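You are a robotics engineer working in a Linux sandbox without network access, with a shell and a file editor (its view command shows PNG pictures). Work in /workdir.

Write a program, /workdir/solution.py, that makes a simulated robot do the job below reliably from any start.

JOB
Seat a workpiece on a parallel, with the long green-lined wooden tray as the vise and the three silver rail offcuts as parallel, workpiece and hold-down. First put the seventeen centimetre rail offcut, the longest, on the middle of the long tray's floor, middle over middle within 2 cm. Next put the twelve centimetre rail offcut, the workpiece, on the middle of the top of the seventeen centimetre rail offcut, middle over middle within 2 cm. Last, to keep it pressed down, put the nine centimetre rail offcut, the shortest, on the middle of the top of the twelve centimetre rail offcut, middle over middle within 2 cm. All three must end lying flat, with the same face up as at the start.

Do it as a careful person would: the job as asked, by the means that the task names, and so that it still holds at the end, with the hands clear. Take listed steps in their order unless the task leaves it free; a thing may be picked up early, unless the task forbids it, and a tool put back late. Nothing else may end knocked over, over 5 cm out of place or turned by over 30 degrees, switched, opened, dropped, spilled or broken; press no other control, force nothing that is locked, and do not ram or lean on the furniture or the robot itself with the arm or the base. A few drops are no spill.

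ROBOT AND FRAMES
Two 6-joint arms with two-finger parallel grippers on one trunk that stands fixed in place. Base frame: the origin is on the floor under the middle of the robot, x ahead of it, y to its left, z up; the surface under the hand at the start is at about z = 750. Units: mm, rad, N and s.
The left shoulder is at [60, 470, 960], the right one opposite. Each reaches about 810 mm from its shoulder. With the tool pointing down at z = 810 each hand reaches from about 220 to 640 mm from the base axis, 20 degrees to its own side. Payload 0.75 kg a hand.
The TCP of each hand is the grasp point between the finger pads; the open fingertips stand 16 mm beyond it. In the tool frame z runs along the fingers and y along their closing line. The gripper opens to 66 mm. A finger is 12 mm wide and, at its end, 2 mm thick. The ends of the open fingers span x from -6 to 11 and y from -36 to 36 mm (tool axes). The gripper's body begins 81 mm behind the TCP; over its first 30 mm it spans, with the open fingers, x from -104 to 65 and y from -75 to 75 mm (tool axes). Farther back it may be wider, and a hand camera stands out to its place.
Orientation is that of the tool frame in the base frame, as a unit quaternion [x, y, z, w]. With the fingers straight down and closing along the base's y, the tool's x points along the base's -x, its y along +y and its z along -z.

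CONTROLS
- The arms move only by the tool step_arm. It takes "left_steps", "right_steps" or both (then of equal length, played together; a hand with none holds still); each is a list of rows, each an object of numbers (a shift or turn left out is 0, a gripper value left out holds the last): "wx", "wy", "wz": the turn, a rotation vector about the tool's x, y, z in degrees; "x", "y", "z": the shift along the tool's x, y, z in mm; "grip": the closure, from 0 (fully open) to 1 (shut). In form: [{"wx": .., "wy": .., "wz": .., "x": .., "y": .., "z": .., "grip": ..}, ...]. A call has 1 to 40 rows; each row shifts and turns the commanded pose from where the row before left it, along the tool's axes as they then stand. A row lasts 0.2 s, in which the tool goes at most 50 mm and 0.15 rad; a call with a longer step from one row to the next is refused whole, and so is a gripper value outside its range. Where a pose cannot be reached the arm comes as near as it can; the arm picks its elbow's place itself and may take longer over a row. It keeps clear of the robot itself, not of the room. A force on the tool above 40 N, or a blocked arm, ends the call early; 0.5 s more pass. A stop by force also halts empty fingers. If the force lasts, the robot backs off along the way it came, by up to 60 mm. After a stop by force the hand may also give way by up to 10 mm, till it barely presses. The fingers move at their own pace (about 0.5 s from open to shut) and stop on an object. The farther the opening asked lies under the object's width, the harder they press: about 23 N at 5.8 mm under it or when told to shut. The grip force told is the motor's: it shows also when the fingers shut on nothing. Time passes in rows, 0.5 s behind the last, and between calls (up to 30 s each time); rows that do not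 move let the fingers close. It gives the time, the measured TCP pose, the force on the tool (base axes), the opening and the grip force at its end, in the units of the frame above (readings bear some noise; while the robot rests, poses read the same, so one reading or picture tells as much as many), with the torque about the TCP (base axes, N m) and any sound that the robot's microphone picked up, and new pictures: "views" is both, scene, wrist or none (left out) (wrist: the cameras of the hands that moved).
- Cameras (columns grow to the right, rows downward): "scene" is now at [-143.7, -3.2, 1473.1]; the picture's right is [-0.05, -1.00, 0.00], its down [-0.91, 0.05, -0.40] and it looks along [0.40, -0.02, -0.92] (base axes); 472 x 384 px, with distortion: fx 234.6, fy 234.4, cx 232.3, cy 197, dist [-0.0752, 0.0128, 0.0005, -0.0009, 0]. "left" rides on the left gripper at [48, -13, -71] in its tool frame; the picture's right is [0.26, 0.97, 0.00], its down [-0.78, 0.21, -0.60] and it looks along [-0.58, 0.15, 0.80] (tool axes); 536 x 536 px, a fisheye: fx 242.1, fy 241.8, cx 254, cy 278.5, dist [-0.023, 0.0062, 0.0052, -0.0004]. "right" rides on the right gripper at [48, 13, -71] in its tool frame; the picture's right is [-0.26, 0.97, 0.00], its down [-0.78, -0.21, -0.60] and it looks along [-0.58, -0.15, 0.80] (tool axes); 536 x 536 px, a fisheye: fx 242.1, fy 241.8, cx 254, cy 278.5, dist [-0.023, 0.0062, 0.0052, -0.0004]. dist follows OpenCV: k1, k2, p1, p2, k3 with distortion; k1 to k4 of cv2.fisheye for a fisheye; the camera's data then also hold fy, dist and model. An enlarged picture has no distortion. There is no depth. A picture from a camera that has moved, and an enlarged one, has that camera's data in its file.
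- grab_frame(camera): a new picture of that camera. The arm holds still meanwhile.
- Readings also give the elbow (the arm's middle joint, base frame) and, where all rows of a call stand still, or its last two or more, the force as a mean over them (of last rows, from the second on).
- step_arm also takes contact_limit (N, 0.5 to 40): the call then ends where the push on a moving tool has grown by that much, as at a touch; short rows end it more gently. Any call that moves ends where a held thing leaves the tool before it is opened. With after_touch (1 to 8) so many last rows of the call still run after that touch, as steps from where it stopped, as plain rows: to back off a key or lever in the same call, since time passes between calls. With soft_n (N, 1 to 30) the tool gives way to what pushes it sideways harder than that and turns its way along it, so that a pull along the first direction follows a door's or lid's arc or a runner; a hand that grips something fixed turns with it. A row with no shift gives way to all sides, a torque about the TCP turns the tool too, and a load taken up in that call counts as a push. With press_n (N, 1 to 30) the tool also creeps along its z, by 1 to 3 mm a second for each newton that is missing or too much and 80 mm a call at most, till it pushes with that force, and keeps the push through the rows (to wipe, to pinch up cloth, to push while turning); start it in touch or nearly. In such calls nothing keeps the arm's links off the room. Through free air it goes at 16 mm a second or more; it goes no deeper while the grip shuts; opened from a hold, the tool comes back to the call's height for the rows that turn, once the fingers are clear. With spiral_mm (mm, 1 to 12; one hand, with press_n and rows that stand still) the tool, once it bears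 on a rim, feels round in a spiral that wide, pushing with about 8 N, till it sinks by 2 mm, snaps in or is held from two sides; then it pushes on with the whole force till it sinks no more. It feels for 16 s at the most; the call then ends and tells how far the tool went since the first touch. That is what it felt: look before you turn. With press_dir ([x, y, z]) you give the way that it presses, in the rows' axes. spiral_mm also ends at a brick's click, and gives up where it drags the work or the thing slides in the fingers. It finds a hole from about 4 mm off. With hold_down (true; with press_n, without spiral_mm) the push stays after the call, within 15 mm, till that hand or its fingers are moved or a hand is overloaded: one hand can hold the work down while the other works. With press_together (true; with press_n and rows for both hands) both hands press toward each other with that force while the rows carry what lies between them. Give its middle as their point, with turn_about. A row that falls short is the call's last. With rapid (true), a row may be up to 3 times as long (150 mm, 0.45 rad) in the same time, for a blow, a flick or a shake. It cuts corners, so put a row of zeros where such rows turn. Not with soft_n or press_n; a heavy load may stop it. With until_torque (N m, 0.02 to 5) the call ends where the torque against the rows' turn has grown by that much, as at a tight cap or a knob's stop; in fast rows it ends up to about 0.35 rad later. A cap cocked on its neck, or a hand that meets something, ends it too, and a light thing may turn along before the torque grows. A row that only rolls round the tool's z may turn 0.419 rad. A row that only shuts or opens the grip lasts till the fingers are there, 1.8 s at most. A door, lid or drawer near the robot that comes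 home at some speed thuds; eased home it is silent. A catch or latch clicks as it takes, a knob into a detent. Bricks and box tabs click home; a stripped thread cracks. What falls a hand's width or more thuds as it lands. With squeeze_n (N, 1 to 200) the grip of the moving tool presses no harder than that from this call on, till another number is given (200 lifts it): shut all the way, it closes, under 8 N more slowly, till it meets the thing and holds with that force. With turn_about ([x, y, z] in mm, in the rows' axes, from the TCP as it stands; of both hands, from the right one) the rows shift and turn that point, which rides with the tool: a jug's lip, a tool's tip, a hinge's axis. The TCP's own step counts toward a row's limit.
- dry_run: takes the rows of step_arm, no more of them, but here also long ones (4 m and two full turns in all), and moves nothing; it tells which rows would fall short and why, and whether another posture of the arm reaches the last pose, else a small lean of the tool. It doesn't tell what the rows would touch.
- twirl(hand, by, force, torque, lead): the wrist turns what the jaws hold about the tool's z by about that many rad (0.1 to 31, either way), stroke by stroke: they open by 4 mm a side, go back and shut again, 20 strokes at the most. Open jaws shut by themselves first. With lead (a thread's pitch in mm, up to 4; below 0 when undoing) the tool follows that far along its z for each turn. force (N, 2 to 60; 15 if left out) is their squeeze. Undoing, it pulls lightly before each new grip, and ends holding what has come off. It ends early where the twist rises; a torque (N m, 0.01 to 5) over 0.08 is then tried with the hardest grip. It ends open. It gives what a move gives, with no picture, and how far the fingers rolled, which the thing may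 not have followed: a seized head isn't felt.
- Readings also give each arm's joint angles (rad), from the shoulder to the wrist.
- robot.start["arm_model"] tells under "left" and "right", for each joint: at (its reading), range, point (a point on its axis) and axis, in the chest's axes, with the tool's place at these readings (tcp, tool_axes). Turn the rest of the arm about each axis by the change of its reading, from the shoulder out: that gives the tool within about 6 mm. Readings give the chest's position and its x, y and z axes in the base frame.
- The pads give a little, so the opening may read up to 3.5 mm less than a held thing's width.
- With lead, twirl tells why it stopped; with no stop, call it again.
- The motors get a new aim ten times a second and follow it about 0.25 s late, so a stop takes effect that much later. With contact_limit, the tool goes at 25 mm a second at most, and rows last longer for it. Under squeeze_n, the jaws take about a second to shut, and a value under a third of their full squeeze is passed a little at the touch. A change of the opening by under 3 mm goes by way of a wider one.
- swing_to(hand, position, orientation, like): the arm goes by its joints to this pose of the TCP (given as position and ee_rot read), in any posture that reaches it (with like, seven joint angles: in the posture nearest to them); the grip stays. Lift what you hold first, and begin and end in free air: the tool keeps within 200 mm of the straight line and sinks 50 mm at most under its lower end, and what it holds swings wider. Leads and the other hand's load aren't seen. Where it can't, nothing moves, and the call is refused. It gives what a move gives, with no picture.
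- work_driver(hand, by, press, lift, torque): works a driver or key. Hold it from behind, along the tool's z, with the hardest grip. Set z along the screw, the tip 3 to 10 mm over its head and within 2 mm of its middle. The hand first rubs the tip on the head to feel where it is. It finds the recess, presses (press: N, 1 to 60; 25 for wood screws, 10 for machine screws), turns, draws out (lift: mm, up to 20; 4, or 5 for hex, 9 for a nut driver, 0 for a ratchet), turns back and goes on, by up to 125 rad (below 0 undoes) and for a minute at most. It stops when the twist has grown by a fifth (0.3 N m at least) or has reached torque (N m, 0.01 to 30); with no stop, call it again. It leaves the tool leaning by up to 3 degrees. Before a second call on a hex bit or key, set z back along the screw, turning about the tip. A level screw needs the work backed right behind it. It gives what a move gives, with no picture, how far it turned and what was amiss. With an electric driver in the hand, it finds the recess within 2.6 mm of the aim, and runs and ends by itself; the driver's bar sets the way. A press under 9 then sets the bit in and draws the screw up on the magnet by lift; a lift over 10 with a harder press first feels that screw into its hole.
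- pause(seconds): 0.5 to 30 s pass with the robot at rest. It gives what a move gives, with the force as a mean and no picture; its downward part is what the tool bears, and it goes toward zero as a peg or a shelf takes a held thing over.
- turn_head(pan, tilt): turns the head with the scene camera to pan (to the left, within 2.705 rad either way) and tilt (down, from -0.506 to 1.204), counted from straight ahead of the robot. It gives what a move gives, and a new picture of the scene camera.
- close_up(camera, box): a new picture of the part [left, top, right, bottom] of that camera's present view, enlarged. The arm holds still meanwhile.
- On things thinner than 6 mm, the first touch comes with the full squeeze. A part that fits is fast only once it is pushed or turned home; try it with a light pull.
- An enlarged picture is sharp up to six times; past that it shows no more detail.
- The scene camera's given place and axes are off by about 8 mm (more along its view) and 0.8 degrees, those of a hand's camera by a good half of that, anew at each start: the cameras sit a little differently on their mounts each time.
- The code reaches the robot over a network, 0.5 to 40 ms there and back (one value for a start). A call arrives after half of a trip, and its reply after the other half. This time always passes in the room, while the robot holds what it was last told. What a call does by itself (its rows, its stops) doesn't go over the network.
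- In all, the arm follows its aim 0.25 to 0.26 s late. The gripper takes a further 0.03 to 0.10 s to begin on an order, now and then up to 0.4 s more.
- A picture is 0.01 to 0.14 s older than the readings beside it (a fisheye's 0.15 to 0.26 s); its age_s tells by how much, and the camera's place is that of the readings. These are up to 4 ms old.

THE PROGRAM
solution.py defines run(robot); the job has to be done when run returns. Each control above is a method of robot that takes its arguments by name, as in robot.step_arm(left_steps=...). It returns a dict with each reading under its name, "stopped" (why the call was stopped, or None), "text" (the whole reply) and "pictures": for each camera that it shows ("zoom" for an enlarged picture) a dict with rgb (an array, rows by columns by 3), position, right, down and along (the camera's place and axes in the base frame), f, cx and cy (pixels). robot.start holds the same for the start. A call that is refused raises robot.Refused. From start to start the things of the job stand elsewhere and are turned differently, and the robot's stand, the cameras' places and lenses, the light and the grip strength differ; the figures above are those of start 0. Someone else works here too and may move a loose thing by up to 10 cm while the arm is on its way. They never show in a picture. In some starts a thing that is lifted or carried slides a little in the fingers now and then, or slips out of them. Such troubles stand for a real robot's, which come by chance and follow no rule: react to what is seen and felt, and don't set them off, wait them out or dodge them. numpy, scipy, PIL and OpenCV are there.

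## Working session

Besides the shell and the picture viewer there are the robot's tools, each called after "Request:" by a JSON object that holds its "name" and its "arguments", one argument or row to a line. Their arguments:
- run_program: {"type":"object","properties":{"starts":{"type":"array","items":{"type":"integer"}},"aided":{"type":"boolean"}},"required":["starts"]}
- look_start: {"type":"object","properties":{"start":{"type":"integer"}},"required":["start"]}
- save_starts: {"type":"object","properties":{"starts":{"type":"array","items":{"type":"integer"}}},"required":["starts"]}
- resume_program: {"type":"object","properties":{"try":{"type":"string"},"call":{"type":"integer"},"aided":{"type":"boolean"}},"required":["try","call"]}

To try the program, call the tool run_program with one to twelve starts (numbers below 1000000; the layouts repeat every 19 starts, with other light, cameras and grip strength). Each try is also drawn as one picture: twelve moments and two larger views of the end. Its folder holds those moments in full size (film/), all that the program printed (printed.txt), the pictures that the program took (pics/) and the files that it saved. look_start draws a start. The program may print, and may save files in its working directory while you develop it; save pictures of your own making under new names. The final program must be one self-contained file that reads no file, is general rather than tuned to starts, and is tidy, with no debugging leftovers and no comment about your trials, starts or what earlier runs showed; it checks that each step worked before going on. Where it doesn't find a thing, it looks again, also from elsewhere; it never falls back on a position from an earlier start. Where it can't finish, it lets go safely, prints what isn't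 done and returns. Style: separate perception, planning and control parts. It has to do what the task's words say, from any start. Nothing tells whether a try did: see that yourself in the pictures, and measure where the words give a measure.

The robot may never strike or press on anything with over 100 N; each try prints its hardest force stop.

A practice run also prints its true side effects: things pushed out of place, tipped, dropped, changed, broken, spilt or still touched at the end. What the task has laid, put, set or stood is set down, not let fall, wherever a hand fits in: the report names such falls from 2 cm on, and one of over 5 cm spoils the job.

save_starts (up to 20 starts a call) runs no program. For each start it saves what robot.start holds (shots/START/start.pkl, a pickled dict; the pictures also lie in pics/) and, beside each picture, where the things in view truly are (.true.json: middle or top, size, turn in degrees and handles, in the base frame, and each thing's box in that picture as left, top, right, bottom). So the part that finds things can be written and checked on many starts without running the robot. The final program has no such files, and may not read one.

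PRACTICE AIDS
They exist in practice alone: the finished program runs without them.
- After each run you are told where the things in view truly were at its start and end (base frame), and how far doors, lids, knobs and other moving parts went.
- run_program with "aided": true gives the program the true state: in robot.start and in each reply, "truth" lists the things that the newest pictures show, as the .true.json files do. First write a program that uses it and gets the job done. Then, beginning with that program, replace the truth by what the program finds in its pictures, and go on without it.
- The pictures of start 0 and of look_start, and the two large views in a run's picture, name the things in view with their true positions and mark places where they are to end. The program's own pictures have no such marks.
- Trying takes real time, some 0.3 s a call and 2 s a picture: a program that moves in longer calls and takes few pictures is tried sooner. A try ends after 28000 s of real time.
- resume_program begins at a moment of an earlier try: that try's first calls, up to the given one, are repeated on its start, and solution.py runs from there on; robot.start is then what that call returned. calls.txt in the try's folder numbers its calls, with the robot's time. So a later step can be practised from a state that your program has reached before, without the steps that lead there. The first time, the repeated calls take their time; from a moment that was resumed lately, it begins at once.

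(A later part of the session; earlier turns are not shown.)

Request:
{"name": "run_program", "arguments": {
  "starts": [100,101,102,103,104,105,106,107,108,109,110,111],
  "aided": false
}}

```text
start 100: the program ran to its end; ended at 202 s after 130 calls; force stops 0; side effects: none; picture: runs/045_start100/film.png
truly, at the start (base frame, mm): seventeen centimetre rail offcut middle [257.0, -127.0, 763.0], turned 0.0 degrees; capture tray top [380.0, -8.0, 755.0], turned -176.0 degrees; twelve centimetre rail offcut middle [317.0, -301.0, 763.0], turned -90.0 degrees; nine centimetre rail offcut middle [307.0, 242.0, 763.0], turned -90.0 degrees; clock minutes button middle [521.0, -259.0, 771.0], slid to -0.0 (shut 0.0, open 3.0); clock rocker middle [569.0, -320.0, 813.0], turned to -6.0 degrees (shut -6.0, open 6.0); clock start button middle [521.0, -298.0, 771.0], slid to -0.0 (shut 0.0, open 3.0); clock reset button middle [521.0, -337.0, 771.0], slid to -0.0 (shut 0.0, open 3.0); eraser middle [515.0, -185.0, 756.0], turned -15.0 degrees; chess clock middle [563.0, -320.0, 779.0], turned -90.0 degrees; clock power switch middle [521.0, -385.0, 772.0], slid to 14.0 (shut 0.0, open 14.0); capture tray middle [380.0, -8.0, 758.0], turned -176.0 degrees; battery lid middle [610.0, -320.0, 778.0], turned to -0.0 degrees (shut 0.0, open 88.0); battery lid catch middle [616.0, -358.0, 781.0], slid to 0.0 (shut 0.0, open 9.0); score card middle [560.0, -90.0, 750.0], turned -86.0 degrees; pencil middle [635.0, -90.0, 754.0], turned -96.0 degrees
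truly, at the end (base frame, mm): seventeen centimetre rail offcut middle [381.0, -7.0, 768.0], turned 4.0 degrees; capture tray top [380.0, -8.0, 755.0], turned -176.0 degrees; twelve centimetre rail offcut middle [380.0, -6.0, 793.0], turned 4.0 degrees; nine centimetre rail offcut middle [379.0, -7.0, 818.0], turned 4.0 degrees; weighing tray middle [430.0, 370.0, 758.0], turned -90.0 degrees; clock rocker middle [569.0, -320.0, 813.0], turned to -6.0 degrees (shut -6.0, open 6.0); chess clock middle [563.0, -320.0, 779.0], turned -90.0 degrees; kitchen scale tare button middle [564.0, 315.0, 769.0], slid to -0.0 (shut 0.0, open 2.0); eraser middle [515.0, -185.0, 756.0], turned -15.0 degrees; sponge middle [550.0, 215.0, 766.0]; black king middle [608.0, -613.0, 834.0], turned -96.0 degrees; kitchen scale middle [650.0, 370.0, 759.0], turned -90.0 degrees
truly, parts that move: clock minutes button slides from 0 (shut) to 3 (open) mm: -0 at the start, -0 to -0 on the way, -0 at the end; clock rocker turns from -6 (shut) to 6 (open) degrees: -6 at the start, -6 to -6 on the way, -6 at the end; clock start button slides from 0 (shut) to 3 (open) mm: -0 at the start, -0 to -0 on the way, -0 at the end; clock reset button slides from 0 (shut) to 3 (open) mm: -0 at the start, -0 to -0 on the way, -0 at the end; clock power switch slides from 0 (shut) to 14 (open) mm: 14 at the start, 14 to 14 on the way, 14 at the end; battery lid turns from 0 (shut) to 88 (open) degrees: -0 at the start, -0 to -0 on the way, -0 at the end; battery lid catch slides from 0 (shut) to 9 (open) mm: 0 at the start, 0 to 0 on the way, 0 at the end; kitchen scale tare button slides from 0 (shut) to 2 (open) mm: -0 at the start, -0 to -0 on the way, -0 at the end
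The three rails are stacked in the middle of the tray.

start 101: the program ran to its end; ended at 479 s after 281 calls; force stops 0; side effects: none; picture: runs/045_start101/film.png
truly, at the start (base frame, mm): seventeen centimetre rail offcut middle [283.0, -133.0, 763.0], turned 0.0 degrees; capture tray top [386.0, -120.0, 755.0], turned 6.0 degrees; twelve centimetre rail offcut middle [370.0, -307.0, 763.0], turned -90.0 degrees; nine centimetre rail offcut middle [378.0, 134.0, 763.0], turned -90.0 degrees; clock rocker middle [569.0, -320.0, 813.0], turned to -6.0 degrees (shut -6.0, open 6.0); clock minutes button middle [521.0, -259.0, 771.0], slid to -0.0 (shut 0.0, open 3.0); clock start button middle [521.0, -298.0, 771.0], slid to -0.0 (shut 0.0, open 3.0); clock reset button middle [521.0, -337.0, 771.0], slid to -0.0 (shut 0.0, open 3.0); capture tray middle [386.0, -120.0, 758.0], turned 6.0 degrees; clock power switch middle [521.0, -385.0, 772.0], slid to 14.0 (shut 0.0, open 14.0); eraser middle [515.0, -185.0, 756.0], turned -15.0 degrees; chess clock middle [563.0, -320.0, 779.0], turned -90.0 degrees; battery lid middle [610.0, -320.0, 778.0], turned to -0.0 degrees (shut 0.0, open 88.0); sponge middle [550.0, 215.0, 766.0]; battery lid catch middle [616.0, -358.0, 781.0], slid to 0.0 (shut 0.0, open 9.0); score card middle [560.0, -90.0, 750.0], turned -86.0 degrees
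truly, at the end (base frame, mm): seventeen centimetre rail offcut middle [389.0, -118.0, 768.0], turned 6.0 degrees; capture tray top [386.0, -120.0, 755.0], turned 6.0 degrees; twelve centimetre rail offcut middle [389.0, -117.0, 793.0], turned 7.0 degrees; nine centimetre rail offcut middle [389.0, -118.0, 818.0], turned -174.0 degrees; weighing tray middle [430.0, 370.0, 758.0], turned -90.0 degrees; clock reset button middle [521.0, -337.0, 771.0], slid to -0.0 (shut 0.0, open 3.0); clock rocker middle [569.0, -320.0, 813.0], turned to -6.0 degrees (shut -6.0, open 6.0); chess clock middle [563.0, -320.0, 779.0], turned -90.0 degrees; kitchen scale tare button middle [564.0, 315.0, 769.0], slid to -0.0 (shut 0.0, open 2.0); capture tray middle [386.0, -120.0, 758.0], turned 6.0 degrees; battery lid middle [610.0, -320.0, 778.0], turned to -0.0 degrees (shut 0.0, open 88.0); eraser middle [515.0, -185.0, 756.0], turned -15.0 degrees; sponge middle [550.0, 215.0, 766.0]; black king middle [608.0, -613.0, 834.0], turned -96.0 degrees; kitchen scale middle [650.0, 370.0, 759.0], turned -90.0 degrees
truly, parts that move: clock rocker turns from -6 (shut) to 6 (open) degrees: -6 at the start, -6 to -6 on the way, -6 at the end; clock minutes button slides from 0 (shut) to 3 (open) mm: -0 at the start, -0 to -0 on the way, -0 at the end; clock start button slides from 0 (shut) to 3 (open) mm: -0 at the start, -0 to -0 on the way, -0 at the end; clock reset button slides from 0 (shut) to 3 (open) mm: -0 at the start, -0 to -0 on the way, -0 at the end; clock power switch slides from 0 (shut) to 14 (open) mm: 14 at the start, 14 to 14 on the way, 14 at the end; battery lid turns from 0 (shut) to 88 (open) degrees: -0 at the start, -0 to -0 on the way, -0 at the end; battery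 lid catch slides from 0 (shut) to 9 (open) mm: 0 at the start, 0 to 0 on the way, 0 at the end; kitchen scale tare button slides from 0 (shut) to 2 (open) mm: -0 at the start, -0 to -0 on the way, -0 at the end
Setback: the rail is not seen under the hand.
Setback: the right arm was stopped (stopped in row 5 (right hand): the held thing left the tool; the commanded pose is now the measured one).
Setback: the rail has slid to the fingertips.
Setback: the rail has slid to the fingertips.
The three rails are stacked in the middle of the tray.
Not confirmed: that a rail which fell has the same face up; its faces look alike.

start 102: the program ran to its end; ended at 200 s after 129 calls; force stops 0; side effects: none; picture: runs/045_start102/film.png
truly, at the start (base frame, mm): seventeen centimetre rail offcut middle [325.0, -51.0, 763.0], turned 0.0 degrees; capture tray top [422.0, 9.0, 755.0], turned 178.0 degrees; twelve centimetre rail offcut middle [473.0, -235.0, 763.0], turned -90.0 degrees; nine centimetre rail offcut middle [333.0, 233.0, 763.0], turned -90.0 degrees; clock minutes button middle [571.0, -159.0, 771.0], slid to -0.0 (shut 0.0, open 3.0); clock start button middle [571.0, -198.0, 771.0], slid to -0.0 (shut 0.0, open 3.0); capture tray middle [422.0, 9.0, 758.0], turned 178.0 degrees; clock reset button middle [571.0, -237.0, 771.0], slid to -0.0 (shut 0.0, open 3.0); clock rocker middle [619.0, -220.0, 813.0], turned to -6.0 degrees (shut -6.0, open 6.0); eraser middle [565.0, -85.0, 756.0], turned -15.0 degrees; chess clock middle [613.0, -220.0, 779.0], turned -90.0 degrees; score card middle [610.0, 10.0, 750.0], turned -86.0 degrees; sponge middle [600.0, 315.0, 766.0]; pencil middle [685.0, 10.0, 754.0], turned -96.0 degrees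; weighing tray middle [480.0, 470.0, 758.0], turned -90.0 degrees
truly, at the end (base frame, mm): seventeen centimetre rail offcut middle [424.0, 8.0, 768.0], turned -1.0 degrees; capture tray top [422.0, 9.0, 755.0], turned 178.0 degrees; twelve centimetre rail offcut middle [423.0, 9.0, 793.0], turned -1.0 degrees; nine centimetre rail offcut middle [419.0, 6.0, 818.0], turned 180.0 degrees; weighing tray middle [480.0, 470.0, 758.0], turned -90.0 degrees; clock reset button middle [571.0, -237.0, 771.0], slid to -0.0 (shut 0.0, open 3.0); sponge middle [600.0, 315.0, 766.0]; kitchen scale tare button middle [614.0, 415.0, 769.0], slid to -0.0 (shut 0.0, open 2.0); clock rocker middle [619.0, -220.0, 813.0], turned to -6.0 degrees (shut -6.0, open 6.0); clock start button middle [571.0, -198.0, 771.0], slid to -0.0 (shut 0.0, open 3.0); black king middle [658.0, -513.0, 834.0], turned -96.0 degrees; chess clock middle [613.0, -220.0, 779.0], turned -90.0 degrees
truly, parts that move: clock minutes button slides from 0 (shut) to 3 (open) mm: -0 at the start, -0 to -0 on the way, -0 at the end; clock start button slides from 0 (shut) to 3 (open) mm: -0 at the start, -0 to -0 on the way, -0 at the end; clock reset button slides from 0 (shut) to 3 (open) mm: -0 at the start, -0 to -0 on the way, -0 at the end; clock rocker turns from -6 (shut) to 6 (open) degrees: -6 at the start, -6 to -6 on the way, -6 at the end; clock power switch slides from 0 (shut) to 14 (open) mm: 14 at the start, 14 to 14 on the way, 14 at the end; kitchen scale tare button slides from 0 (shut) to 2 (open) mm: -0 at the start, -0 to -0 on the way, -0 at the end; battery lid turns from 0 (shut) to 88 (open) degrees: -0 at the start, -0 to -0 on the way, -0 at the end; ink pad lid turns from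 0 (shut) to 130 (open) degrees: -0 at the start, -0 to -0 on the way, -0 at the end
The three rails are stacked in the middle of the tray.

start 103: the program ran to its end; ended at 201 s after 130 calls; force stops 0; side effects: none; picture: runs/045_start103/film.png
truly, at the start (base frame, mm): seventeen centimetre rail offcut middle [234.0, -20.0, 763.0], turned 0.0 degrees; capture tray top [353.0, -62.0, 755.0], turned -174.0 degrees; twelve centimetre rail offcut middle [293.0, -224.0, 763.0], turned -90.0 degrees; nine centimetre rail offcut middle [277.0, 216.0, 763.0], turned -90.0 degrees; sponge middle [550.0, 265.0, 766.0]; clock minutes button middle [521.0, -209.0, 771.0], slid to -0.0 (shut 0.0, open 3.0); clock start button middle [521.0, -248.0, 771.0], slid to -0.0 (shut 0.0, open 3.0); clock rocker middle [569.0, -270.0, 813.0], turned to -6.0 degrees (shut -6.0, open 6.0); capture tray middle [353.0, -62.0, 758.0], turned -174.0 degrees; clock reset button middle [521.0, -287.0, 771.0], slid to -0.0 (shut 0.0, open 3.0); eraser middle [515.0, -135.0, 756.0], turned -15.0 degrees; chess clock middle [563.0, -270.0, 779.0], turned -90.0 degrees; weighing tray middle [430.0, 420.0, 758.0], turned -90.0 degrees; battery lid middle [610.0, -270.0, 778.0], turned to -0.0 degrees (shut 0.0, open 88.0); score card middle [560.0, -40.0, 750.0], turned -86.0 degrees; rubber stamp middle [670.0, 90.0, 789.0], turned -80.0 degrees
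truly, at the end (base frame, mm): seventeen centimetre rail offcut middle [354.0, -62.0, 768.0], turned 7.0 degrees; capture tray top [353.0, -62.0, 755.0], turned -174.0 degrees; twelve centimetre rail offcut middle [354.0, -60.0, 793.0], turned 6.0 degrees; nine centimetre rail offcut middle [354.0, -63.0, 818.0], turned 7.0 degrees; weighing tray middle [430.0, 420.0, 758.0], turned -90.0 degrees; clock reset button middle [521.0, -287.0, 771.0], slid to -0.0 (shut 0.0, open 3.0); kitchen scale tare button middle [564.0, 365.0, 769.0], slid to -0.0 (shut 0.0, open 2.0); clock rocker middle [569.0, -270.0, 813.0], turned to -6.0 degrees (shut -6.0, open 6.0); clock start button middle [521.0, -248.0, 771.0], slid to -0.0 (shut 0.0, open 3.0); sponge middle [550.0, 265.0, 766.0]; chess clock middle [563.0, -270.0, 779.0], turned -90.0 degrees; black king middle [608.0, -563.0, 834.0], turned -96.0 degrees; battery lid middle [610.0, -270.0, 778.0], turned to -0.0 degrees (shut 0.0, open 88.0); kitchen scale middle [650.0, 420.0, 759.0], turned -90.0 degrees; capture tray middle [353.0, -62.0, 758.0], turned -174.0 degrees; eraser middle [515.0, -135.0, 756.0], turned -15.0 degrees
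truly, parts that move: clock minutes button slides from 0 (shut) to 3 (open) mm: -0 at the start, -0 to -0 on the way, -0 at the end; clock start button slides from 0 (shut) to 3 (open) mm: -0 at the start, -0 to -0 on the way, -0 at the end; clock rocker turns from -6 (shut) to 6 (open) degrees: -6 at the start, -6 to -6 on the way, -6 at the end; clock reset button slides from 0 (shut) to 3 (open) mm: -0 at the start, -0 to -0 on the way, -0 at the end; battery lid turns from 0 (shut) to 88 (open) degrees: -0 at the start, -0 to -0 on the way, -0 at the end; battery lid catch slides from 0 (shut) to 9 (open) mm: 0 at the start, 0 to 0 on the way, 0 at the end; clock power switch slides from 0 (shut) to 14 (open) mm: 14 at the start, 14 to 14 on the way, 14 at the end; kitchen scale tare button slides from 0 (shut) to 2 (open) mm: -0 at the start, -0 to -0 on the way, -0 at the end
The three rails are stacked in the middle of the tray.

start 104: the program ran to its end; ended at 362 s after 230 calls; force stops 0; side effects: none; picture: runs/045_start104/film.png
truly, at the start (base frame, mm): seventeen centimetre rail offcut middle [229.0, -77.0, 763.0], turned 0.0 degrees; capture tray top [444.0, -42.0, 755.0], turned -1.0 degrees; twelve centimetre rail offcut middle [426.0, -291.0, 763.0], turned -90.0 degrees; nine centimetre rail offcut middle [321.0, 144.0, 763.0], turned -90.0 degrees; eraser middle [515.0, -235.0, 756.0], turned -15.0 degrees; clock minutes button middle [521.0, -309.0, 771.0], slid to -0.0 (shut 0.0, open 3.0); capture tray middle [444.0, -42.0, 758.0], turned -1.0 degrees; clock start button middle [521.0, -348.0, 771.0], slid to -0.0 (shut 0.0, open 3.0); clock rocker middle [569.0, -370.0, 813.0], turned to -6.0 degrees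 (shut -6.0, open 6.0); score card middle [560.0, -140.0, 750.0], turned -86.0 degrees; chess clock middle [563.0, -370.0, 779.0], turned -90.0 degrees; battery lid middle [610.0, -370.0, 778.0], turned to -0.0 degrees (shut 0.0, open 88.0); pencil middle [635.0, -140.0, 754.0], turned -96.0 degrees; sponge middle [550.0, 165.0, 766.0]; rubber stamp middle [670.0, -10.0, 789.0], turned -80.0 degrees; black queen middle [725.0, -220.0, 788.0], turned -90.0 degrees
truly, at the end (base frame, mm): seventeen centimetre rail offcut middle [446.0, -41.0, 768.0], turned -1.0 degrees; capture tray top [444.0, -42.0, 755.0], turned -1.0 degrees; twelve centimetre rail offcut middle [447.0, -41.0, 793.0], turned -1.0 degrees; nine centimetre rail offcut middle [448.0, -40.0, 818.0], turned 0.0 degrees; weighing tray middle [430.0, 320.0, 758.0], turned -90.0 degrees; clock reset button middle [521.0, -387.0, 771.0], slid to -0.0 (shut 0.0, open 3.0); clock rocker middle [569.0, -370.0, 813.0], turned to -6.0 degrees (shut -6.0, open 6.0); chess clock middle [563.0, -370.0, 779.0], turned -90.0 degrees; eraser middle [515.0, -235.0, 756.0], turned -15.0 degrees; kitchen scale tare button middle [564.0, 265.0, 769.0], slid to -0.0 (shut 0.0, open 2.0); battery lid middle [610.0, -370.0, 778.0], turned to -0.0 degrees (shut 0.0, open 88.0); sponge middle [550.0, 165.0, 766.0]; kitchen scale middle [650.0, 320.0, 759.0], turned -90.0 degrees
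truly, parts that move: clock minutes button slides from 0 (shut) to 3 (open) mm: -0 at the start, -0 to -0 on the way, -0 at the end; clock start button slides from 0 (shut) to 3 (open) mm: -0 at the start, -0 to -0 on the way, -0 at the end; clock rocker turns from -6 (shut) to 6 (open) degrees: -6 at the start, -6 to -6 on the way, -6 at the end; battery lid turns from 0 (shut) to 88 (open) degrees: -0 at the start, -0 to -0 on the way, -0 at the end; kitchen scale tare button slides from 0 (shut) to 2 (open) mm: -0 at the start, -0 to -0 on the way, -0 at the end; clock reset button slides from 0 (shut) to 3 (open) mm: -0 at the start, -0 to -0 on the way, -0 at the end; clock power switch slides from 0 (shut) to 14 (open) mm: 14 at the start, 14 to 14 on the way, 14 at the end; battery lid catch slides from 0 (shut) to 9 (open) mm: 0 at the start, 0 to 0 on the way, 0 at the end
Setback: the 90 mm rail is not on its seat.
The three rails are stacked in the middle of the tray.

start 105: the program ran to its end; ended at 259 s after 168 calls; force stops 0; side effects: none; picture: runs/045_start105/film.png
truly, at the start (base frame, mm): seventeen centimetre rail offcut middle [300.0, 1.0, 763.0], turned 0.0 degrees; capture tray top [469.0, 74.0, 755.0], turned -3.0 degrees; twelve centimetre rail offcut middle [433.0, -310.0, 763.0], turned -90.0 degrees; nine centimetre rail offcut middle [297.0, 158.0, 763.0], turned -90.0 degrees; capture tray middle [469.0, 74.0, 758.0], turned -3.0 degrees; clock start button middle [571.0, -198.0, 771.0], slid to -0.0 (shut 0.0, open 3.0); clock reset button middle [571.0, -237.0, 771.0], slid to -0.0 (shut 0.0, open 3.0); clock minutes button middle [571.0, -159.0, 771.0], slid to -0.0 (shut 0.0, open 3.0);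 score card middle [610.0, 10.0, 750.0], turned -86.0 degrees; clock rocker middle [619.0, -220.0, 813.0], turned to -6.0 degrees (shut -6.0, open 6.0); eraser middle [565.0, -85.0, 756.0], turned -15.0 degrees; chess clock middle [613.0, -220.0, 779.0], turned -90.0 degrees; sponge middle [600.0, 315.0, 766.0]; pencil middle [685.0, 10.0, 754.0], turned -96.0 degrees; rubber stamp middle [720.0, 140.0, 789.0], turned -80.0 degrees; weighing tray middle [480.0, 470.0, 758.0], turned -90.0 degrees
truly, at the end (base frame, mm): seventeen centimetre rail offcut middle [471.0, 72.0, 768.0], turned -2.0 degrees; capture tray top [469.0, 74.0, 755.0], turned -3.0 degrees; twelve centimetre rail offcut middle [470.0, 71.0, 793.0], turned -3.0 degrees; nine centimetre rail offcut middle [470.0, 71.0, 818.0], turned -3.0 degrees; weighing tray middle [480.0, 470.0, 758.0], turned -90.0 degrees; kitchen scale tare button middle [614.0, 415.0, 769.0], slid to -0.0 (shut 0.0, open 2.0); sponge middle [600.0, 315.0, 766.0]; clock rocker middle [619.0, -220.0, 813.0], turned to -6.0 degrees (shut -6.0, open 6.0); clock start button middle [571.0, -198.0, 771.0], slid to -0.0 (shut 0.0, open 3.0); black king middle [658.0, -513.0, 834.0], turned -96.0 degrees; chess clock middle [613.0, -220.0, 779.0], turned -90.0 degrees; clock minutes button middle [571.0, -159.0, 771.0], slid to -0.0 (shut 0.0, open 3.0)
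truly, parts that move: clock start button slides from 0 (shut) to 3 (open) mm: -0 at the start, -0 to -0 on the way, -0 at the end; clock reset button slides from 0 (shut) to 3 (open) mm: -0 at the start, -0 to -0 on the way, -0 at the end; clock minutes button slides from 0 (shut) to 3 (open) mm: -0 at the start, -0 to -0 on the way, -0 at the end; clock rocker turns from -6 (shut) to 6 (open) degrees: -6 at the start, -6 to -6 on the way, -6 at the end; clock power switch slides from 0 (shut) to 14 (open) mm: 14 at the start, 14 to 14 on the way, 14 at the end; kitchen scale tare button slides from 0 (shut) to 2 (open) mm: -0 at the start, -0 to -0 on the way, -0 at the end; ink pad lid turns from 0 (shut) to 130 (open) degrees: -0 at the start, -0 to -0 on the way, -0 at the end; battery lid turns from 0 (shut) to 88 (open) degrees: -0 at the start, -0 to -0 on the way, -0 at the end
The three rails are stacked in the middle of the tray.

start 106: the program ran to its end; ended at 219 s after 143 calls; force stops 0; side effects: none; picture: runs/045_start106/film.png
truly, at the start (base frame, mm): seventeen centimetre rail offcut middle [232.0, 87.0, 763.0], turned 0.0 degrees; capture tray top [368.0, -45.0, 755.0], turned -163.0 degrees; twelve centimetre rail offcut middle [383.0, -283.0, 763.0], turned -90.0 degrees; nine centimetre rail offcut middle [292.0, 246.0, 763.0], turned -90.0 degrees; capture tray middle [368.0, -45.0, 758.0], turned -163.0 degrees; clock minutes button middle [521.0, -209.0, 771.0], slid to -0.0 (shut 0.0, open 3.0); eraser middle [515.0, -135.0, 756.0], turned -15.0 degrees; clock start button middle [521.0, -248.0, 771.0], slid to -0.0 (shut 0.0, open 3.0); clock rocker middle [569.0, -270.0, 813.0], turned to -6.0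 degrees (shut -6.0, open 6.0); clock reset button middle [521.0, -287.0, 771.0], slid to -0.0 (shut 0.0, open 3.0); chess clock middle [563.0, -270.0, 779.0], turned -90.0 degrees; clock power switch middle [521.0, -335.0, 772.0], slid to 14.0 (shut 0.0, open 14.0); score card middle [560.0, -40.0, 750.0], turned -86.0 degrees; battery lid middle [610.0, -270.0, 778.0], turned to -0.0 degrees (shut 0.0, open 88.0); pencil middle [635.0, -40.0, 754.0], turned -96.0 degrees; sponge middle [550.0, 265.0, 766.0]
truly, at the end (base frame, mm): seventeen centimetre rail offcut middle [371.0, -47.0, 768.0], turned 17.0 degrees; capture tray top [368.0, -45.0, 755.0], turned -163.0 degrees; twelve centimetre rail offcut middle [372.0, -47.0, 793.0], turned 17.0 degrees; nine centimetre rail offcut middle [369.0, -49.0, 818.0], turned 18.0 degrees; weighing tray middle [430.0, 420.0, 758.0], turned -90.0 degrees; clock rocker middle [569.0, -270.0, 813.0], turned to -6.0 degrees (shut -6.0, open 6.0); kitchen scale tare button middle [564.0, 365.0, 769.0], slid to -0.0 (shut 0.0, open 2.0); clock start button middle [521.0, -248.0, 771.0], slid to -0.0 (shut 0.0, open 3.0); sponge middle [550.0, 265.0, 766.0]; clock minutes button middle [521.0, -209.0, 771.0], slid to -0.0 (shut 0.0, open 3.0); chess clock middle [563.0, -270.0, 779.0], turned -90.0 degrees; black king middle [608.0, -563.0, 834.0], turned -96.0 degrees; eraser middle [515.0, -135.0, 756.0], turned -15.0 degrees; kitchen scale middle [650.0, 420.0, 759.0], turned -90.0 degrees; black pawn middle [663.0, -512.0, 813.0], turned -90.0 degrees
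truly, parts that move: clock minutes button slides from 0 (shut) to 3 (open) mm: -0 at the start, -0 to -0 on the way, -0 at the end; clock start button slides from 0 (shut) to 3 (open) mm: -0 at the start, -0 to -0 on the way, -0 at the end; clock rocker turns from -6 (shut) to 6 (open) degrees: -6 at the start, -6 to -6 on the way, -6 at the end; clock reset button slides from 0 (shut) to 3 (open) mm: -0 at the start, -0 to -0 on the way, -0 at the end; clock power switch slides from 0 (shut) to 14 (open) mm: 14 at the start, 14 to 14 on the way, 14 at the end; battery lid turns from 0 (shut) to 88 (open) degrees: -0 at the start, -0 to -0 on the way, -0 at the end; kitchen scale tare button slides from 0 (shut) to 2 (open) mm: -0 at the start, -0 to -0 on the way, -0 at the end; battery lid catch slides from 0 (shut) to 9 (open) mm: 0 at the start, 0 to 0 on the way, 0 at the end
The three rails are stacked in the middle of the tray.

start 107: the program ran to its end; ended at 235 s after 145 calls; force stops 0; side effects: none; picture: runs/045_start107/film.png
truly, at the start (base frame, mm): seventeen centimetre rail offcut middle [290.0, -101.0, 763.0], turned 0.0 degrees; capture tray top [434.0, -44.0, 755.0], turned -175.0 degrees; twelve centimetre rail offcut middle [314.0, -300.0, 763.0], turned -90.0 degrees; nine centimetre rail offcut middle [427.0, 140.0, 763.0], turned -90.0 degrees; capture tray middle [434.0, -44.0, 758.0], turned -175.0 degrees; clock start button middle [571.0, -248.0, 771.0], slid to -0.0 (shut 0.0, open 3.0); clock minutes button middle [571.0, -209.0, 771.0], slid to -0.0 (shut 0.0, open 3.0); clock rocker middle [619.0, -270.0, 813.0], turned to -6.0 degrees (shut -6.0, open 6.0); eraser middle [565.0, -135.0,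 756.0], turned -15.0 degrees; chess clock middle [613.0, -270.0, 779.0], turned -90.0 degrees; battery lid middle [660.0, -270.0, 778.0], turned to -0.0 degrees (shut 0.0, open 88.0)
truly, at the end (base frame, mm): seventeen centimetre rail offcut middle [435.0, -45.0, 768.0], turned 4.0 degrees; capture tray top [434.0, -44.0, 755.0], turned -175.0 degrees; twelve centimetre rail offcut middle [434.0, -44.0, 793.0], turned -176.0 degrees; nine centimetre rail offcut middle [436.0, -42.0, 818.0], turned -177.0 degrees; weighing tray middle [480.0, 420.0, 758.0], turned -90.0 degrees; clock start button middle [571.0, -248.0, 771.0], slid to -0.0 (shut 0.0, open 3.0); clock rocker middle [619.0, -270.0, 813.0], turned to -6.0 degrees (shut -6.0, open 6.0); kitchen scale tare button middle [614.0, 365.0, 769.0], slid to -0.0 (shut 0.0, open 2.0); sponge middle [600.0, 265.0, 766.0]; chess clock middle [613.0, -270.0, 779.0], turned -90.0 degrees; black king middle [658.0, -563.0, 834.0], turned -96.0 degrees
truly, parts that move: clock start button slides from 0 (shut) to 3 (open) mm: -0 at the start, -0 to -0 on the way, -0 at the end; clock minutes button slides from 0 (shut) to 3 (open) mm: -0 at the start, -0 to -0 on the way, -0 at the end; clock rocker turns from -6 (shut) to 6 (open) degrees: -6 at the start, -6 to -6 on the way, -6 at the end; battery lid turns from 0 (shut) to 88 (open) degrees: -0 at the start, -0 to -0 on the way, -0 at the end; clock reset button slides from 0 (shut) to 3 (open) mm: -0 at the start, -0 to -0 on the way, -0 at the end; clock power switch slides from 0 (shut) to 14 (open) mm: 14 at the start, 14 to 14 on the way, 14 at the end; kitchen scale tare button slides from 0 (shut) to 2 (open) mm: -0 at the start, -0 to -0 on the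 way, -0 at the end; ink pad lid turns from 0 (shut) to 130 (open) degrees: -0 at the start, -0 to -0 on the way, -0 at the end
Setback: the rail lies elsewhere now.
The three rails are stacked in the middle of the tray.

start 108: the program ran to its end; ended at 221 s after 141 calls; force stops 0; side effects: none; picture: runs/045_start108/film.png
truly, at the start (base frame, mm): seventeen centimetre rail offcut middle [336.0, -73.0, 763.0], turned 0.0 degrees; capture tray top [435.0, 20.0, 755.0], turned -176.0 degrees; twelve centimetre rail offcut middle [307.0, -211.0, 763.0], turned -90.0 degrees; nine centimetre rail offcut middle [412.0, 352.0, 763.0], turned -90.0 degrees; capture tray middle [435.0, 20.0, 758.0], turned -176.0 degrees; clock start button middle [571.0, -198.0, 771.0], slid to -0.0 (shut 0.0, open 3.0); clock reset button middle [571.0, -237.0, 771.0], slid to -0.0 (shut 0.0, open 3.0); sponge middle [600.0, 315.0, 766.0]; eraser middle [565.0, -85.0, 756.0], turned -15.0 degrees; clock rocker middle [619.0, -220.0, 813.0], turned to -6.0 degrees (shut -6.0, open 6.0); clock power switch middle [571.0, -285.0, 772.0], slid to 14.0 (shut 0.0, open 14.0); chess clock middle [613.0, -220.0, 779.0], turned -90.0 degrees; score card middle [610.0, 10.0, 750.0], turned -86.0 degrees; weighing tray middle [480.0, 470.0, 758.0], turned -90.0 degrees; battery lid middle [660.0, -220.0, 778.0], turned to -0.0 degrees (shut 0.0, open 88.0); rubber stamp middle [720.0, 140.0, 789.0], turned -80.0 degrees
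truly, at the end (base frame, mm): seventeen centimetre rail offcut middle [435.0, 19.0, 768.0], turned 4.0 degrees; capture tray top [435.0, 20.0, 755.0], turned -176.0 degrees; twelve centimetre rail offcut middle [438.0, 16.0, 793.0], turned -176.0 degrees; nine centimetre rail offcut middle [438.0, 16.0, 818.0], turned -176.0 degrees; weighing tray middle [480.0, 470.0, 758.0], turned -90.0 degrees; clock reset button middle [571.0, -237.0, 771.0], slid to -0.0 (shut 0.0, open 3.0); kitchen scale tare button middle [614.0, 415.0, 769.0], slid to -0.0 (shut 0.0, open 2.0); sponge middle [600.0, 315.0, 766.0]; clock rocker middle [619.0, -220.0, 813.0], turned to -6.0 degrees (shut -6.0, open 6.0); clock start button middle [571.0, -198.0, 771.0], slid to -0.0 (shut 0.0, open 3.0); black king middle [658.0, -513.0, 834.0], turned -96.0 degrees
truly, parts that move: clock start button slides from 0 (shut) to 3 (open) mm: -0 at the start, -0 to -0 on the way, -0 at the end; clock reset button slides from 0 (shut) to 3 (open) mm: -0 at the start, -0 to -0 on the way, -0 at the end; clock rocker turns from -6 (shut) to 6 (open) degrees: -6 at the start, -6 to -6 on the way, -6 at the end; clock power switch slides from 0 (shut) to 14 (open) mm: 14 at the start, 14 to 14 on the way, 14 at the end; battery lid turns from 0 (shut) to 88 (open) degrees: -0 at the start, -0 to -0 on the way, -0 at the end; kitchen scale tare button slides from 0 (shut) to 2 (open) mm: -0 at the start, -0 to -0 on the way, -0 at the end; clock minutes button slides from 0 (shut) to 3 (open) mm: -0 at the start, -0 to -0 on the way, -0 at the end; ink pad lid turns from 0 (shut) to 130 (open) degrees: -0 at the start, -0 to -0 on the way, -0 at the end
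The three rails are stacked in the middle of the tray.

start 109: the program ran to its end; ended at 253 s after 160 calls; force stops 0; side effects: none; picture: runs/045_start109/film.png
truly, at the start (base frame, mm): seventeen centimetre rail offcut middle [254.0, -118.0, 763.0], turned 0.0 degrees; capture tray top [400.0, 37.0, 755.0], turned 176.0 degrees; twelve centimetre rail offcut middle [412.0, -351.0, 763.0], turned -90.0 degrees; nine centimetre rail offcut middle [308.0, 205.0, 763.0], turned -90.0 degrees; capture tray middle [400.0, 37.0, 758.0], turned 176.0 degrees; clock rocker middle [569.0, -320.0, 813.0], turned to -6.0 degrees (shut -6.0, open 6.0); clock start button middle [521.0, -298.0, 771.0], slid to -0.0 (shut 0.0, open 3.0); clock minutes button middle [521.0, -259.0, 771.0], slid to -0.0 (shut 0.0, open 3.0); clock reset button middle [521.0, -337.0, 771.0], slid to -0.0 (shut 0.0, open 3.0); clock power switch middle [521.0, -385.0, 772.0], slid to 14.0 (shut 0.0, open 14.0); chess clock middle [563.0, -320.0, 779.0], turned -90.0 degrees; eraser middle [515.0, -185.0, 756.0], turned -15.0 degrees; sponge middle [550.0, 215.0, 766.0]; battery lid middle [610.0, -320.0, 778.0], turned to -0.0 degrees (shut 0.0, open 88.0); battery lid catch middle [616.0, -358.0, 781.0], slid to 0.0 (shut 0.0, open 9.0); score card middle [560.0, -90.0, 750.0], turned -86.0 degrees
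truly, at the end (base frame, mm): seventeen centimetre rail offcut middle [403.0, 38.0, 768.0], turned -4.0 degrees; capture tray top [400.0, 37.0, 755.0], turned 176.0 degrees; twelve centimetre rail offcut middle [405.0, 37.0, 793.0], turned 175.0 degrees; nine centimetre rail offcut middle [404.0, 39.0, 818.0], turned 175.0 degrees; weighing tray middle [430.0, 370.0, 758.0], turned -90.0 degrees; clock reset button middle [521.0, -337.0, 771.0], slid to -0.0 (shut 0.0, open 3.0); clock rocker middle [569.0, -320.0, 813.0], turned to -6.0 degrees (shut -6.0, open 6.0); chess clock middle [563.0, -320.0, 779.0], turned -90.0 degrees; kitchen scale tare button middle [564.0, 315.0, 769.0], slid to -0.0 (shut 0.0, open 2.0); battery lid middle [610.0, -320.0, 778.0], turned to -0.0 degrees (shut 0.0, open 88.0); eraser middle [515.0, -185.0, 756.0], turned -15.0 degrees; sponge middle [550.0, 215.0, 766.0]; black king middle [608.0, -613.0, 834.0], turned -96.0 degrees; kitchen scale middle [650.0, 370.0, 759.0], turned -90.0 degrees
truly, parts that move: clock rocker turns from -6 (shut) to 6 (open) degrees: -6 at the start, -6 to -6 on the way, -6 at the end; clock start button slides from 0 (shut) to 3 (open) mm: -0 at the start, -0 to -0 on the way, -0 at the end; clock minutes button slides from 0 (shut) to 3 (open) mm: -0 at the start, -0 to -0 on the way, -0 at the end; clock reset button slides from 0 (shut) to 3 (open) mm: -0 at the start, -0 to -0 on the way, -0 at the end; clock power switch slides from 0 (shut) to 14 (open) mm: 14 at the start, 14 to 14 on the way, 14 at the end; battery lid turns from 0 (shut) to 88 (open) degrees: -0 at the start, -0 to -0 on the way, -0 at the end; battery lid catch slides from 0 (shut) to 9 (open) mm: 0 at the start,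 0 to 0 on the way, 0 at the end; kitchen scale tare button slides from 0 (shut) to 2 (open) mm: -0 at the start, -0 to -0 on the way, -0 at the end
Setback: the left arm was stopped (stopped in row 21 (left hand): the held thing left the tool; the commanded pose is now the measured one).
The three rails are stacked in the middle of the tray.
Not confirmed: that a rail which fell has the same face up; its faces look alike.

start 110: the program ran to its end; ended at 197 s after 128 calls; force stops 0; side effects: none; picture: runs/045_start110/film.png
truly, at the start (base frame, mm): seventeen centimetre rail offcut middle [274.0, 26.0, 763.0], turned 0.0 degrees; capture tray top [379.0, 26.0, 755.0], turned -7.0 degrees; twelve centimetre rail offcut middle [274.0, -198.0, 763.0], turned -90.0 degrees; nine centimetre rail offcut middle [284.0, 243.0, 763.0], turned -90.0 degrees; sponge middle [550.0, 315.0, 766.0]; kitchen scale tare button middle [564.0, 415.0, 769.0], slid to -0.0 (shut 0.0, open 2.0); capture tray middle [379.0, 26.0, 758.0], turned -7.0 degrees; clock minutes button middle [521.0, -159.0, 771.0], slid to -0.0 (shut 0.0, open 3.0); weighing tray middle [430.0, 470.0, 758.0], turned -90.0 degrees; rubber stamp middle [670.0, 140.0, 789.0], turned -80.0 degrees; eraser middle [515.0, -85.0, 756.0], turned -15.0 degrees; clock start button middle [521.0, -198.0, 771.0], slid to -0.0 (shut 0.0, open 3.0); clock rocker middle [569.0, -220.0, 813.0], turned to -6.0 degrees (shut -6.0, open 6.0); clock reset button middle [521.0, -237.0, 771.0], slid to -0.0 (shut 0.0, open 3.0); score card middle [560.0, 10.0, 750.0], turned -86.0 degrees; chess clock middle [563.0, -220.0, 779.0], turned -90.0 degrees
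truly, at the end (base frame, mm): seventeen centimetre rail offcut middle [380.0, 24.0, 768.0], turned -6.0 degrees; capture tray top [379.0, 26.0, 755.0], turned -7.0 degrees; twelve centimetre rail offcut middle [381.0, 25.0, 793.0], turned -5.0 degrees; nine centimetre rail offcut middle [378.0, 24.0, 818.0], turned 177.0 degrees; weighing tray middle [430.0, 470.0, 758.0], turned -90.0 degrees; clock power switch middle [521.0, -285.0, 772.0], slid to 14.0 (shut 0.0, open 14.0); kitchen scale tare button middle [564.0, 415.0, 769.0], slid to -0.0 (shut 0.0, open 2.0); sponge middle [550.0, 315.0, 766.0]; clock reset button middle [521.0, -237.0, 771.0], slid to -0.0 (shut 0.0, open 3.0); clock rocker middle [569.0, -220.0, 813.0], turned to -6.0 degrees (shut -6.0, open 6.0); black king middle [608.0, -513.0, 834.0], turned -96.0 degrees; chess clock middle [563.0, -220.0, 779.0], turned -90.0 degrees; clock minutes button middle [521.0, -159.0, 771.0], slid to -0.0 (shut 0.0, open 3.0); black pawn middle [663.0, -462.0, 813.0], turned -90.0 degrees; kitchen scale middle [650.0, 470.0, 759.0], turned -90.0 degrees; battery lid middle [610.0, -220.0, 778.0], turned to -0.0 degrees (shut 0.0, open 88.0)
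truly, parts that move: kitchen scale tare button slides from 0 (shut) to 2 (open) mm: -0 at the start, -0 to -0 on the way, -0 at the end; clock minutes button slides from 0 (shut) to 3 (open) mm: -0 at the start, -0 to -0 on the way, -0 at the end; clock start button slides from 0 (shut) to 3 (open) mm: -0 at the start, -0 to -0 on the way, -0 at the end; clock rocker turns from -6 (shut) to 6 (open) degrees: -6 at the start, -6 to -6 on the way, -6 at the end; clock reset button slides from 0 (shut) to 3 (open) mm: -0 at the start, -0 to -0 on the way, -0 at the end; battery lid turns from 0 (shut) to 88 (open) degrees: -0 at the start, -0 to -0 on the way, -0 at the end; battery lid catch slides from 0 (shut) to 9 (open) mm: 0 at the start, 0 to 0 on the way, 0 at the end; clock power switch slides from 0 (shut) to 14 (open) mm: 14 at the start, 14 to 14 on the way, 14 at the end
The three rails are stacked in the middle of the tray.

start 111: the program ran to its end; ended at 219 s after 164 calls; force stops 0; side effects: none; picture: runs/045_start111/film.png
truly, at the start (base frame, mm): seventeen centimetre rail offcut middle [206.0, -70.0, 763.0], turned 0.0 degrees; capture tray top [330.0, -50.0, 755.0], turned 0.0 degrees; twelve centimetre rail offcut middle [283.0, -377.0, 763.0], turned -90.0 degrees; nine centimetre rail offcut middle [382.0, 171.0, 763.0], turned -90.0 degrees; clock rocker middle [519.0, -320.0, 813.0], turned to -6.0 degrees (shut -6.0, open 6.0); clock start button middle [471.0, -298.0, 771.0], slid to -0.0 (shut 0.0, open 3.0); clock reset button middle [471.0, -337.0, 771.0], slid to -0.0 (shut 0.0, open 3.0); clock minutes button middle [471.0, -259.0, 771.0], slid to -0.0 (shut 0.0, open 3.0); capture tray middle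 [330.0, -50.0, 758.0], turned 0.0 degrees; clock power switch middle [471.0, -385.0, 772.0], slid to 14.0 (shut 0.0, open 14.0); chess clock middle [513.0, -320.0, 779.0], turned -90.0 degrees; eraser middle [465.0, -185.0, 756.0], turned -15.0 degrees; battery lid middle [560.0, -320.0, 778.0], turned to -0.0 degrees (shut 0.0, open 88.0); battery lid catch middle [566.0, -358.0, 781.0], slid to 0.0 (shut 0.0, open 9.0); score card middle [510.0, -90.0, 750.0], turned -86.0 degrees; sponge middle [500.0, 215.0, 766.0]
truly, at the end (base frame, mm): seventeen centimetre rail offcut middle [333.0, -49.0, 768.0], turned 0.0 degrees; capture tray top [330.0, -50.0, 755.0], turned 0.0 degrees; twelve centimetre rail offcut middle [335.0, -50.0, 793.0], turned 179.0 degrees; nine centimetre rail offcut middle [335.0, -52.0, 818.0], turned 179.0 degrees; weighing tray middle [380.0, 370.0, 758.0], turned -90.0 degrees; clock rocker middle [519.0, -320.0, 813.0], turned to -6.0 degrees (shut -6.0, open 6.0); clock start button middle [471.0, -298.0, 771.0], slid to -0.0 (shut 0.0, open 3.0); kitchen scale tare button middle [514.0, 315.0, 769.0], slid to -0.0 (shut 0.0, open 2.0); clock minutes button middle [471.0, -259.0, 771.0], slid to -0.0 (shut 0.0, open 3.0); chess clock middle [513.0, -320.0, 779.0], turned -90.0 degrees; sponge middle [500.0, 215.0, 766.0]; battery lid middle [560.0, -320.0, 778.0], turned to -0.0 degrees (shut 0.0, open 88.0); eraser middle [465.0, -185.0, 756.0], turned -15.0 degrees; kitchen scale middle [600.0, 370.0, 759.0], turned -90.0 degrees; black king middle [558.0, -613.0, 834.0], turned -96.0 degrees; black pawn middle [613.0, -562.0, 813.0], turned -90.0 degrees
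truly, parts that move: clock rocker turns from -6 (shut) to 6 (open) degrees: -6 at the start, -6 to -6 on the way, -6 at the end; clock start button slides from 0 (shut) to 3 (open) mm: -0 at the start, -0 to -0 on the way, -0 at the end; clock reset button slides from 0 (shut) to 3 (open) mm: -0 at the start, -0 to -0 on the way, -0 at the end; clock minutes button slides from 0 (shut) to 3 (open) mm: -0 at the start, -0 to -0 on the way, -0 at the end; clock power switch slides from 0 (shut) to 14 (open) mm: 14 at the start, 14 to 14 on the way, 14 at the end; battery lid turns from 0 (shut) to 88 (open) degrees: -0 at the start, -0 to -0 on the way, -0 at the end; battery lid catch slides from 0 (shut) to 9 (open) mm: 0 at the start, 0 to 0 on the way, 0 at the end; kitchen scale tare button slides from 0 (shut) to 2 (open) mm: -0 at the start, -0 to -0 on the way, -0 at the end
The three rails are stacked in the middle of the tray.
```

```bash
cd /workdir; cp solution.py dev/final_v11.py; md5sum solution.py; cat dev/tiltcheck.py; for s in 101 104 109; do tail -n 2 runs/045_start$s/calls.txt | cut -c1-150; done; cp dev/tiltcheck.py solution.py
```

```text
4220913510ac793722a714733f1bdbc8  solution.py
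def run(robot):
    reply = robot.grab_frame(camera="scene")
    for thing in reply["truth"]:
        if "rail" in thing["name"]:
            print("CHECK", thing["name"].split()[0], thing.get("centre"), "yaw", thing.get("yaw"), "tilt", thing.get("tilt"))
280 477.7 s swing_to
281 478.8 s step_arm
229 361.4 s swing_to
230 362.5 s step_arm
159 252.3 s swing_to
160 253.4 s step_arm
```

View /workdir/runs/045_start104/film.png

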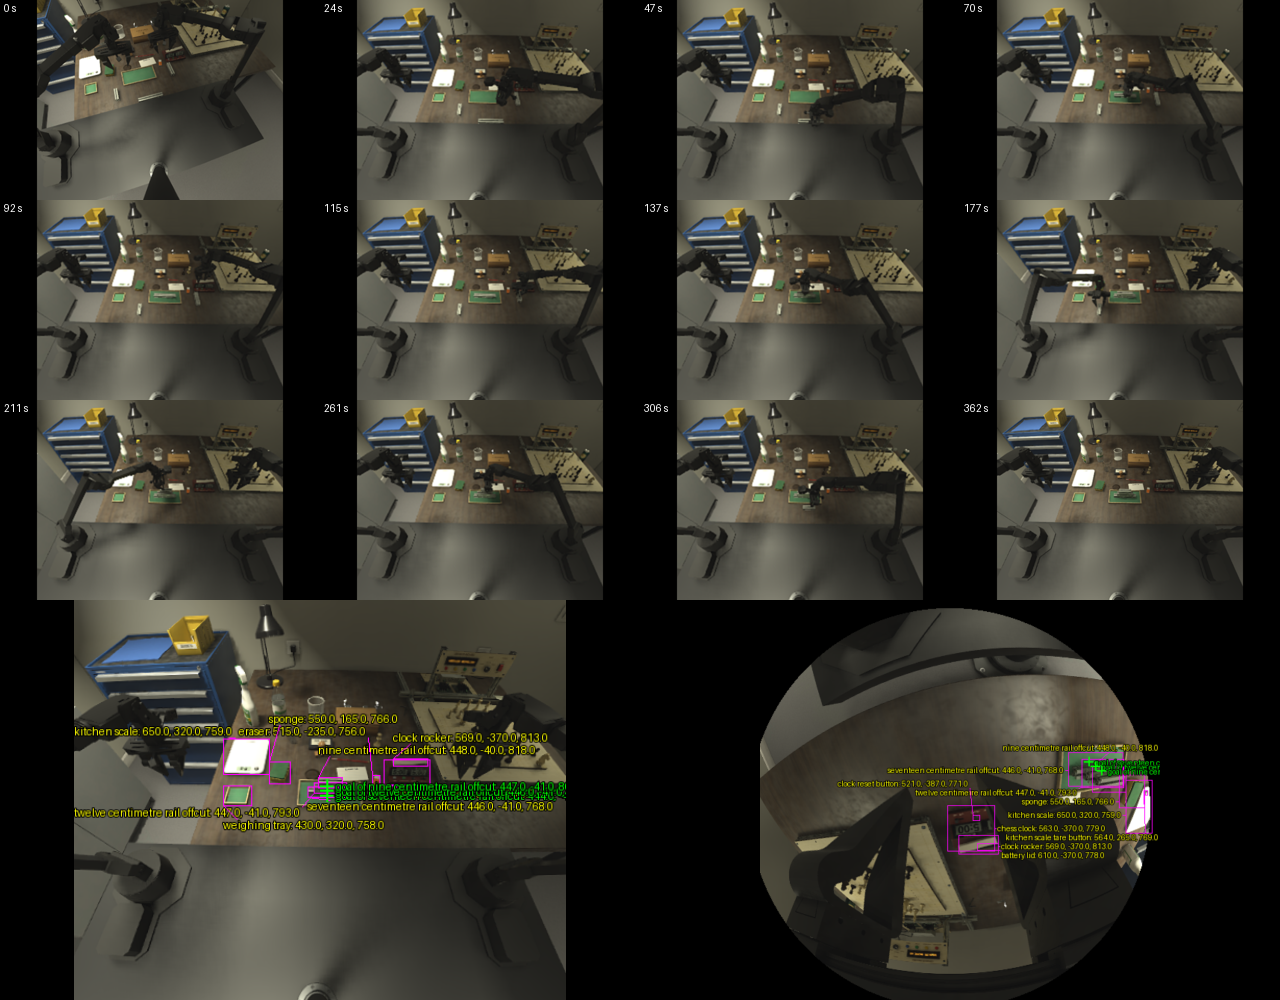

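Request:
{"name": "resume_program", "arguments": {
  "try": "045_start101",
  "call": 281,
  "aided": true
}}

```text
start 101: the program ran to its end; ended at 479 s after 1 calls; force stops 0; side effects: none; picture: runs/046_start101/film.png
truly, at the start (base frame, mm): seventeen centimetre rail offcut middle [283.0, -133.0, 763.0], turned 0.0 degrees; capture tray top [386.0, -120.0, 755.0], turned 6.0 degrees; twelve centimetre rail offcut middle [370.0, -307.0, 763.0], turned -90.0 degrees; nine centimetre rail offcut middle [378.0, 134.0, 763.0], turned -90.0 degrees; clock rocker middle [569.0, -320.0, 813.0], turned to -6.0 degrees (shut -6.0, open 6.0); clock minutes button middle [521.0, -259.0, 771.0], slid to -0.0 (shut 0.0, open 3.0); clock start button middle [521.0, -298.0, 771.0], slid to -0.0 (shut 0.0, open 3.0); clock reset button middle [521.0, -337.0, 771.0], slid to -0.0 (shut 0.0, open 3.0); capture tray middle [386.0, -120.0, 758.0], turned 6.0 degrees; clock power switch middle [521.0, -385.0, 772.0], slid to 14.0 (shut 0.0, open 14.0); eraser middle [515.0, -185.0, 756.0], turned -15.0 degrees; chess clock middle [563.0, -320.0, 779.0], turned -90.0 degrees; battery lid middle [610.0, -320.0, 778.0], turned to -0.0 degrees (shut 0.0, open 88.0); sponge middle [550.0, 215.0, 766.0]; battery lid catch middle [616.0, -358.0, 781.0], slid to 0.0 (shut 0.0, open 9.0); score card middle [560.0, -90.0, 750.0], turned -86.0 degrees
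truly, at the end (base frame, mm): seventeen centimetre rail offcut middle [389.0, -118.0, 768.0], turned 6.0 degrees; capture tray top [386.0, -120.0, 755.0], turned 6.0 degrees; twelve centimetre rail offcut middle [389.0, -117.0, 793.0], turned 7.0 degrees; nine centimetre rail offcut middle [389.0, -118.0, 818.0], turned -174.0 degrees; weighing tray middle [430.0, 370.0, 758.0], turned -90.0 degrees; clock power switch middle [521.0, -385.0, 772.0], slid to 14.0 (shut 0.0, open 14.0); clock reset button middle [521.0, -337.0, 771.0], slid to -0.0 (shut 0.0, open 3.0); clock rocker middle [569.0, -320.0, 813.0], turned to -6.0 degrees (shut -6.0, open 6.0); clock start button middle [521.0, -298.0, 771.0], slid to -0.0 (shut 0.0, open 3.0); clock minutes button middle [521.0, -259.0, 771.0], slid to -0.0 (shut 0.0, open 3.0); chess clock middle [563.0, -320.0, 779.0], turned -90.0 degrees; kitchen scale tare button middle [564.0, 315.0, 769.0], slid to -0.0 (shut 0.0, open 2.0); capture tray middle [386.0, -120.0, 758.0], turned 6.0 degrees; battery lid middle [610.0, -320.0, 778.0], turned to -0.0 degrees (shut 0.0, open 88.0); eraser middle [515.0, -185.0, 756.0], turned -15.0 degrees; sponge middle [550.0, 215.0, 766.0]
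truly, parts that move: clock rocker turns from -6 (shut) to 6 (open) degrees: -6 at the start, -6 to -6 on the way, -6 at the end; clock minutes button slides from 0 (shut) to 3 (open) mm: -0 at the start, -0 to -0 on the way, -0 at the end; clock start button slides from 0 (shut) to 3 (open) mm: -0 at the start, -0 to -0 on the way, -0 at the end; clock reset button slides from 0 (shut) to 3 (open) mm: -0 at the start, -0 to -0 on the way, -0 at the end; clock power switch slides from 0 (shut) to 14 (open) mm: 14 at the start, 14 to 14 on the way, 14 at the end; battery lid turns from 0 (shut) to 88 (open) degrees: -0 at the start, -0 to -0 on the way, -0 at the end; battery lid catch slides from 0 (shut) to 9 (open) mm: 0 at the start, 0 to 0 on the way, 0 at the end; kitchen scale tare button slides from 0 (shut) to 2 (open) mm: -0 at the start, -0 to -0 on the way, -0 at the end
CHECK seventeen [389.0, -118.0, 768.0] yaw 6.0 tilt 0
CHECK twelve [389.0, -117.0, 793.0] yaw 7.0 tilt 0
CHECK nine [389.0, -118.0, 818.0] yaw -174.0 tilt 0
```

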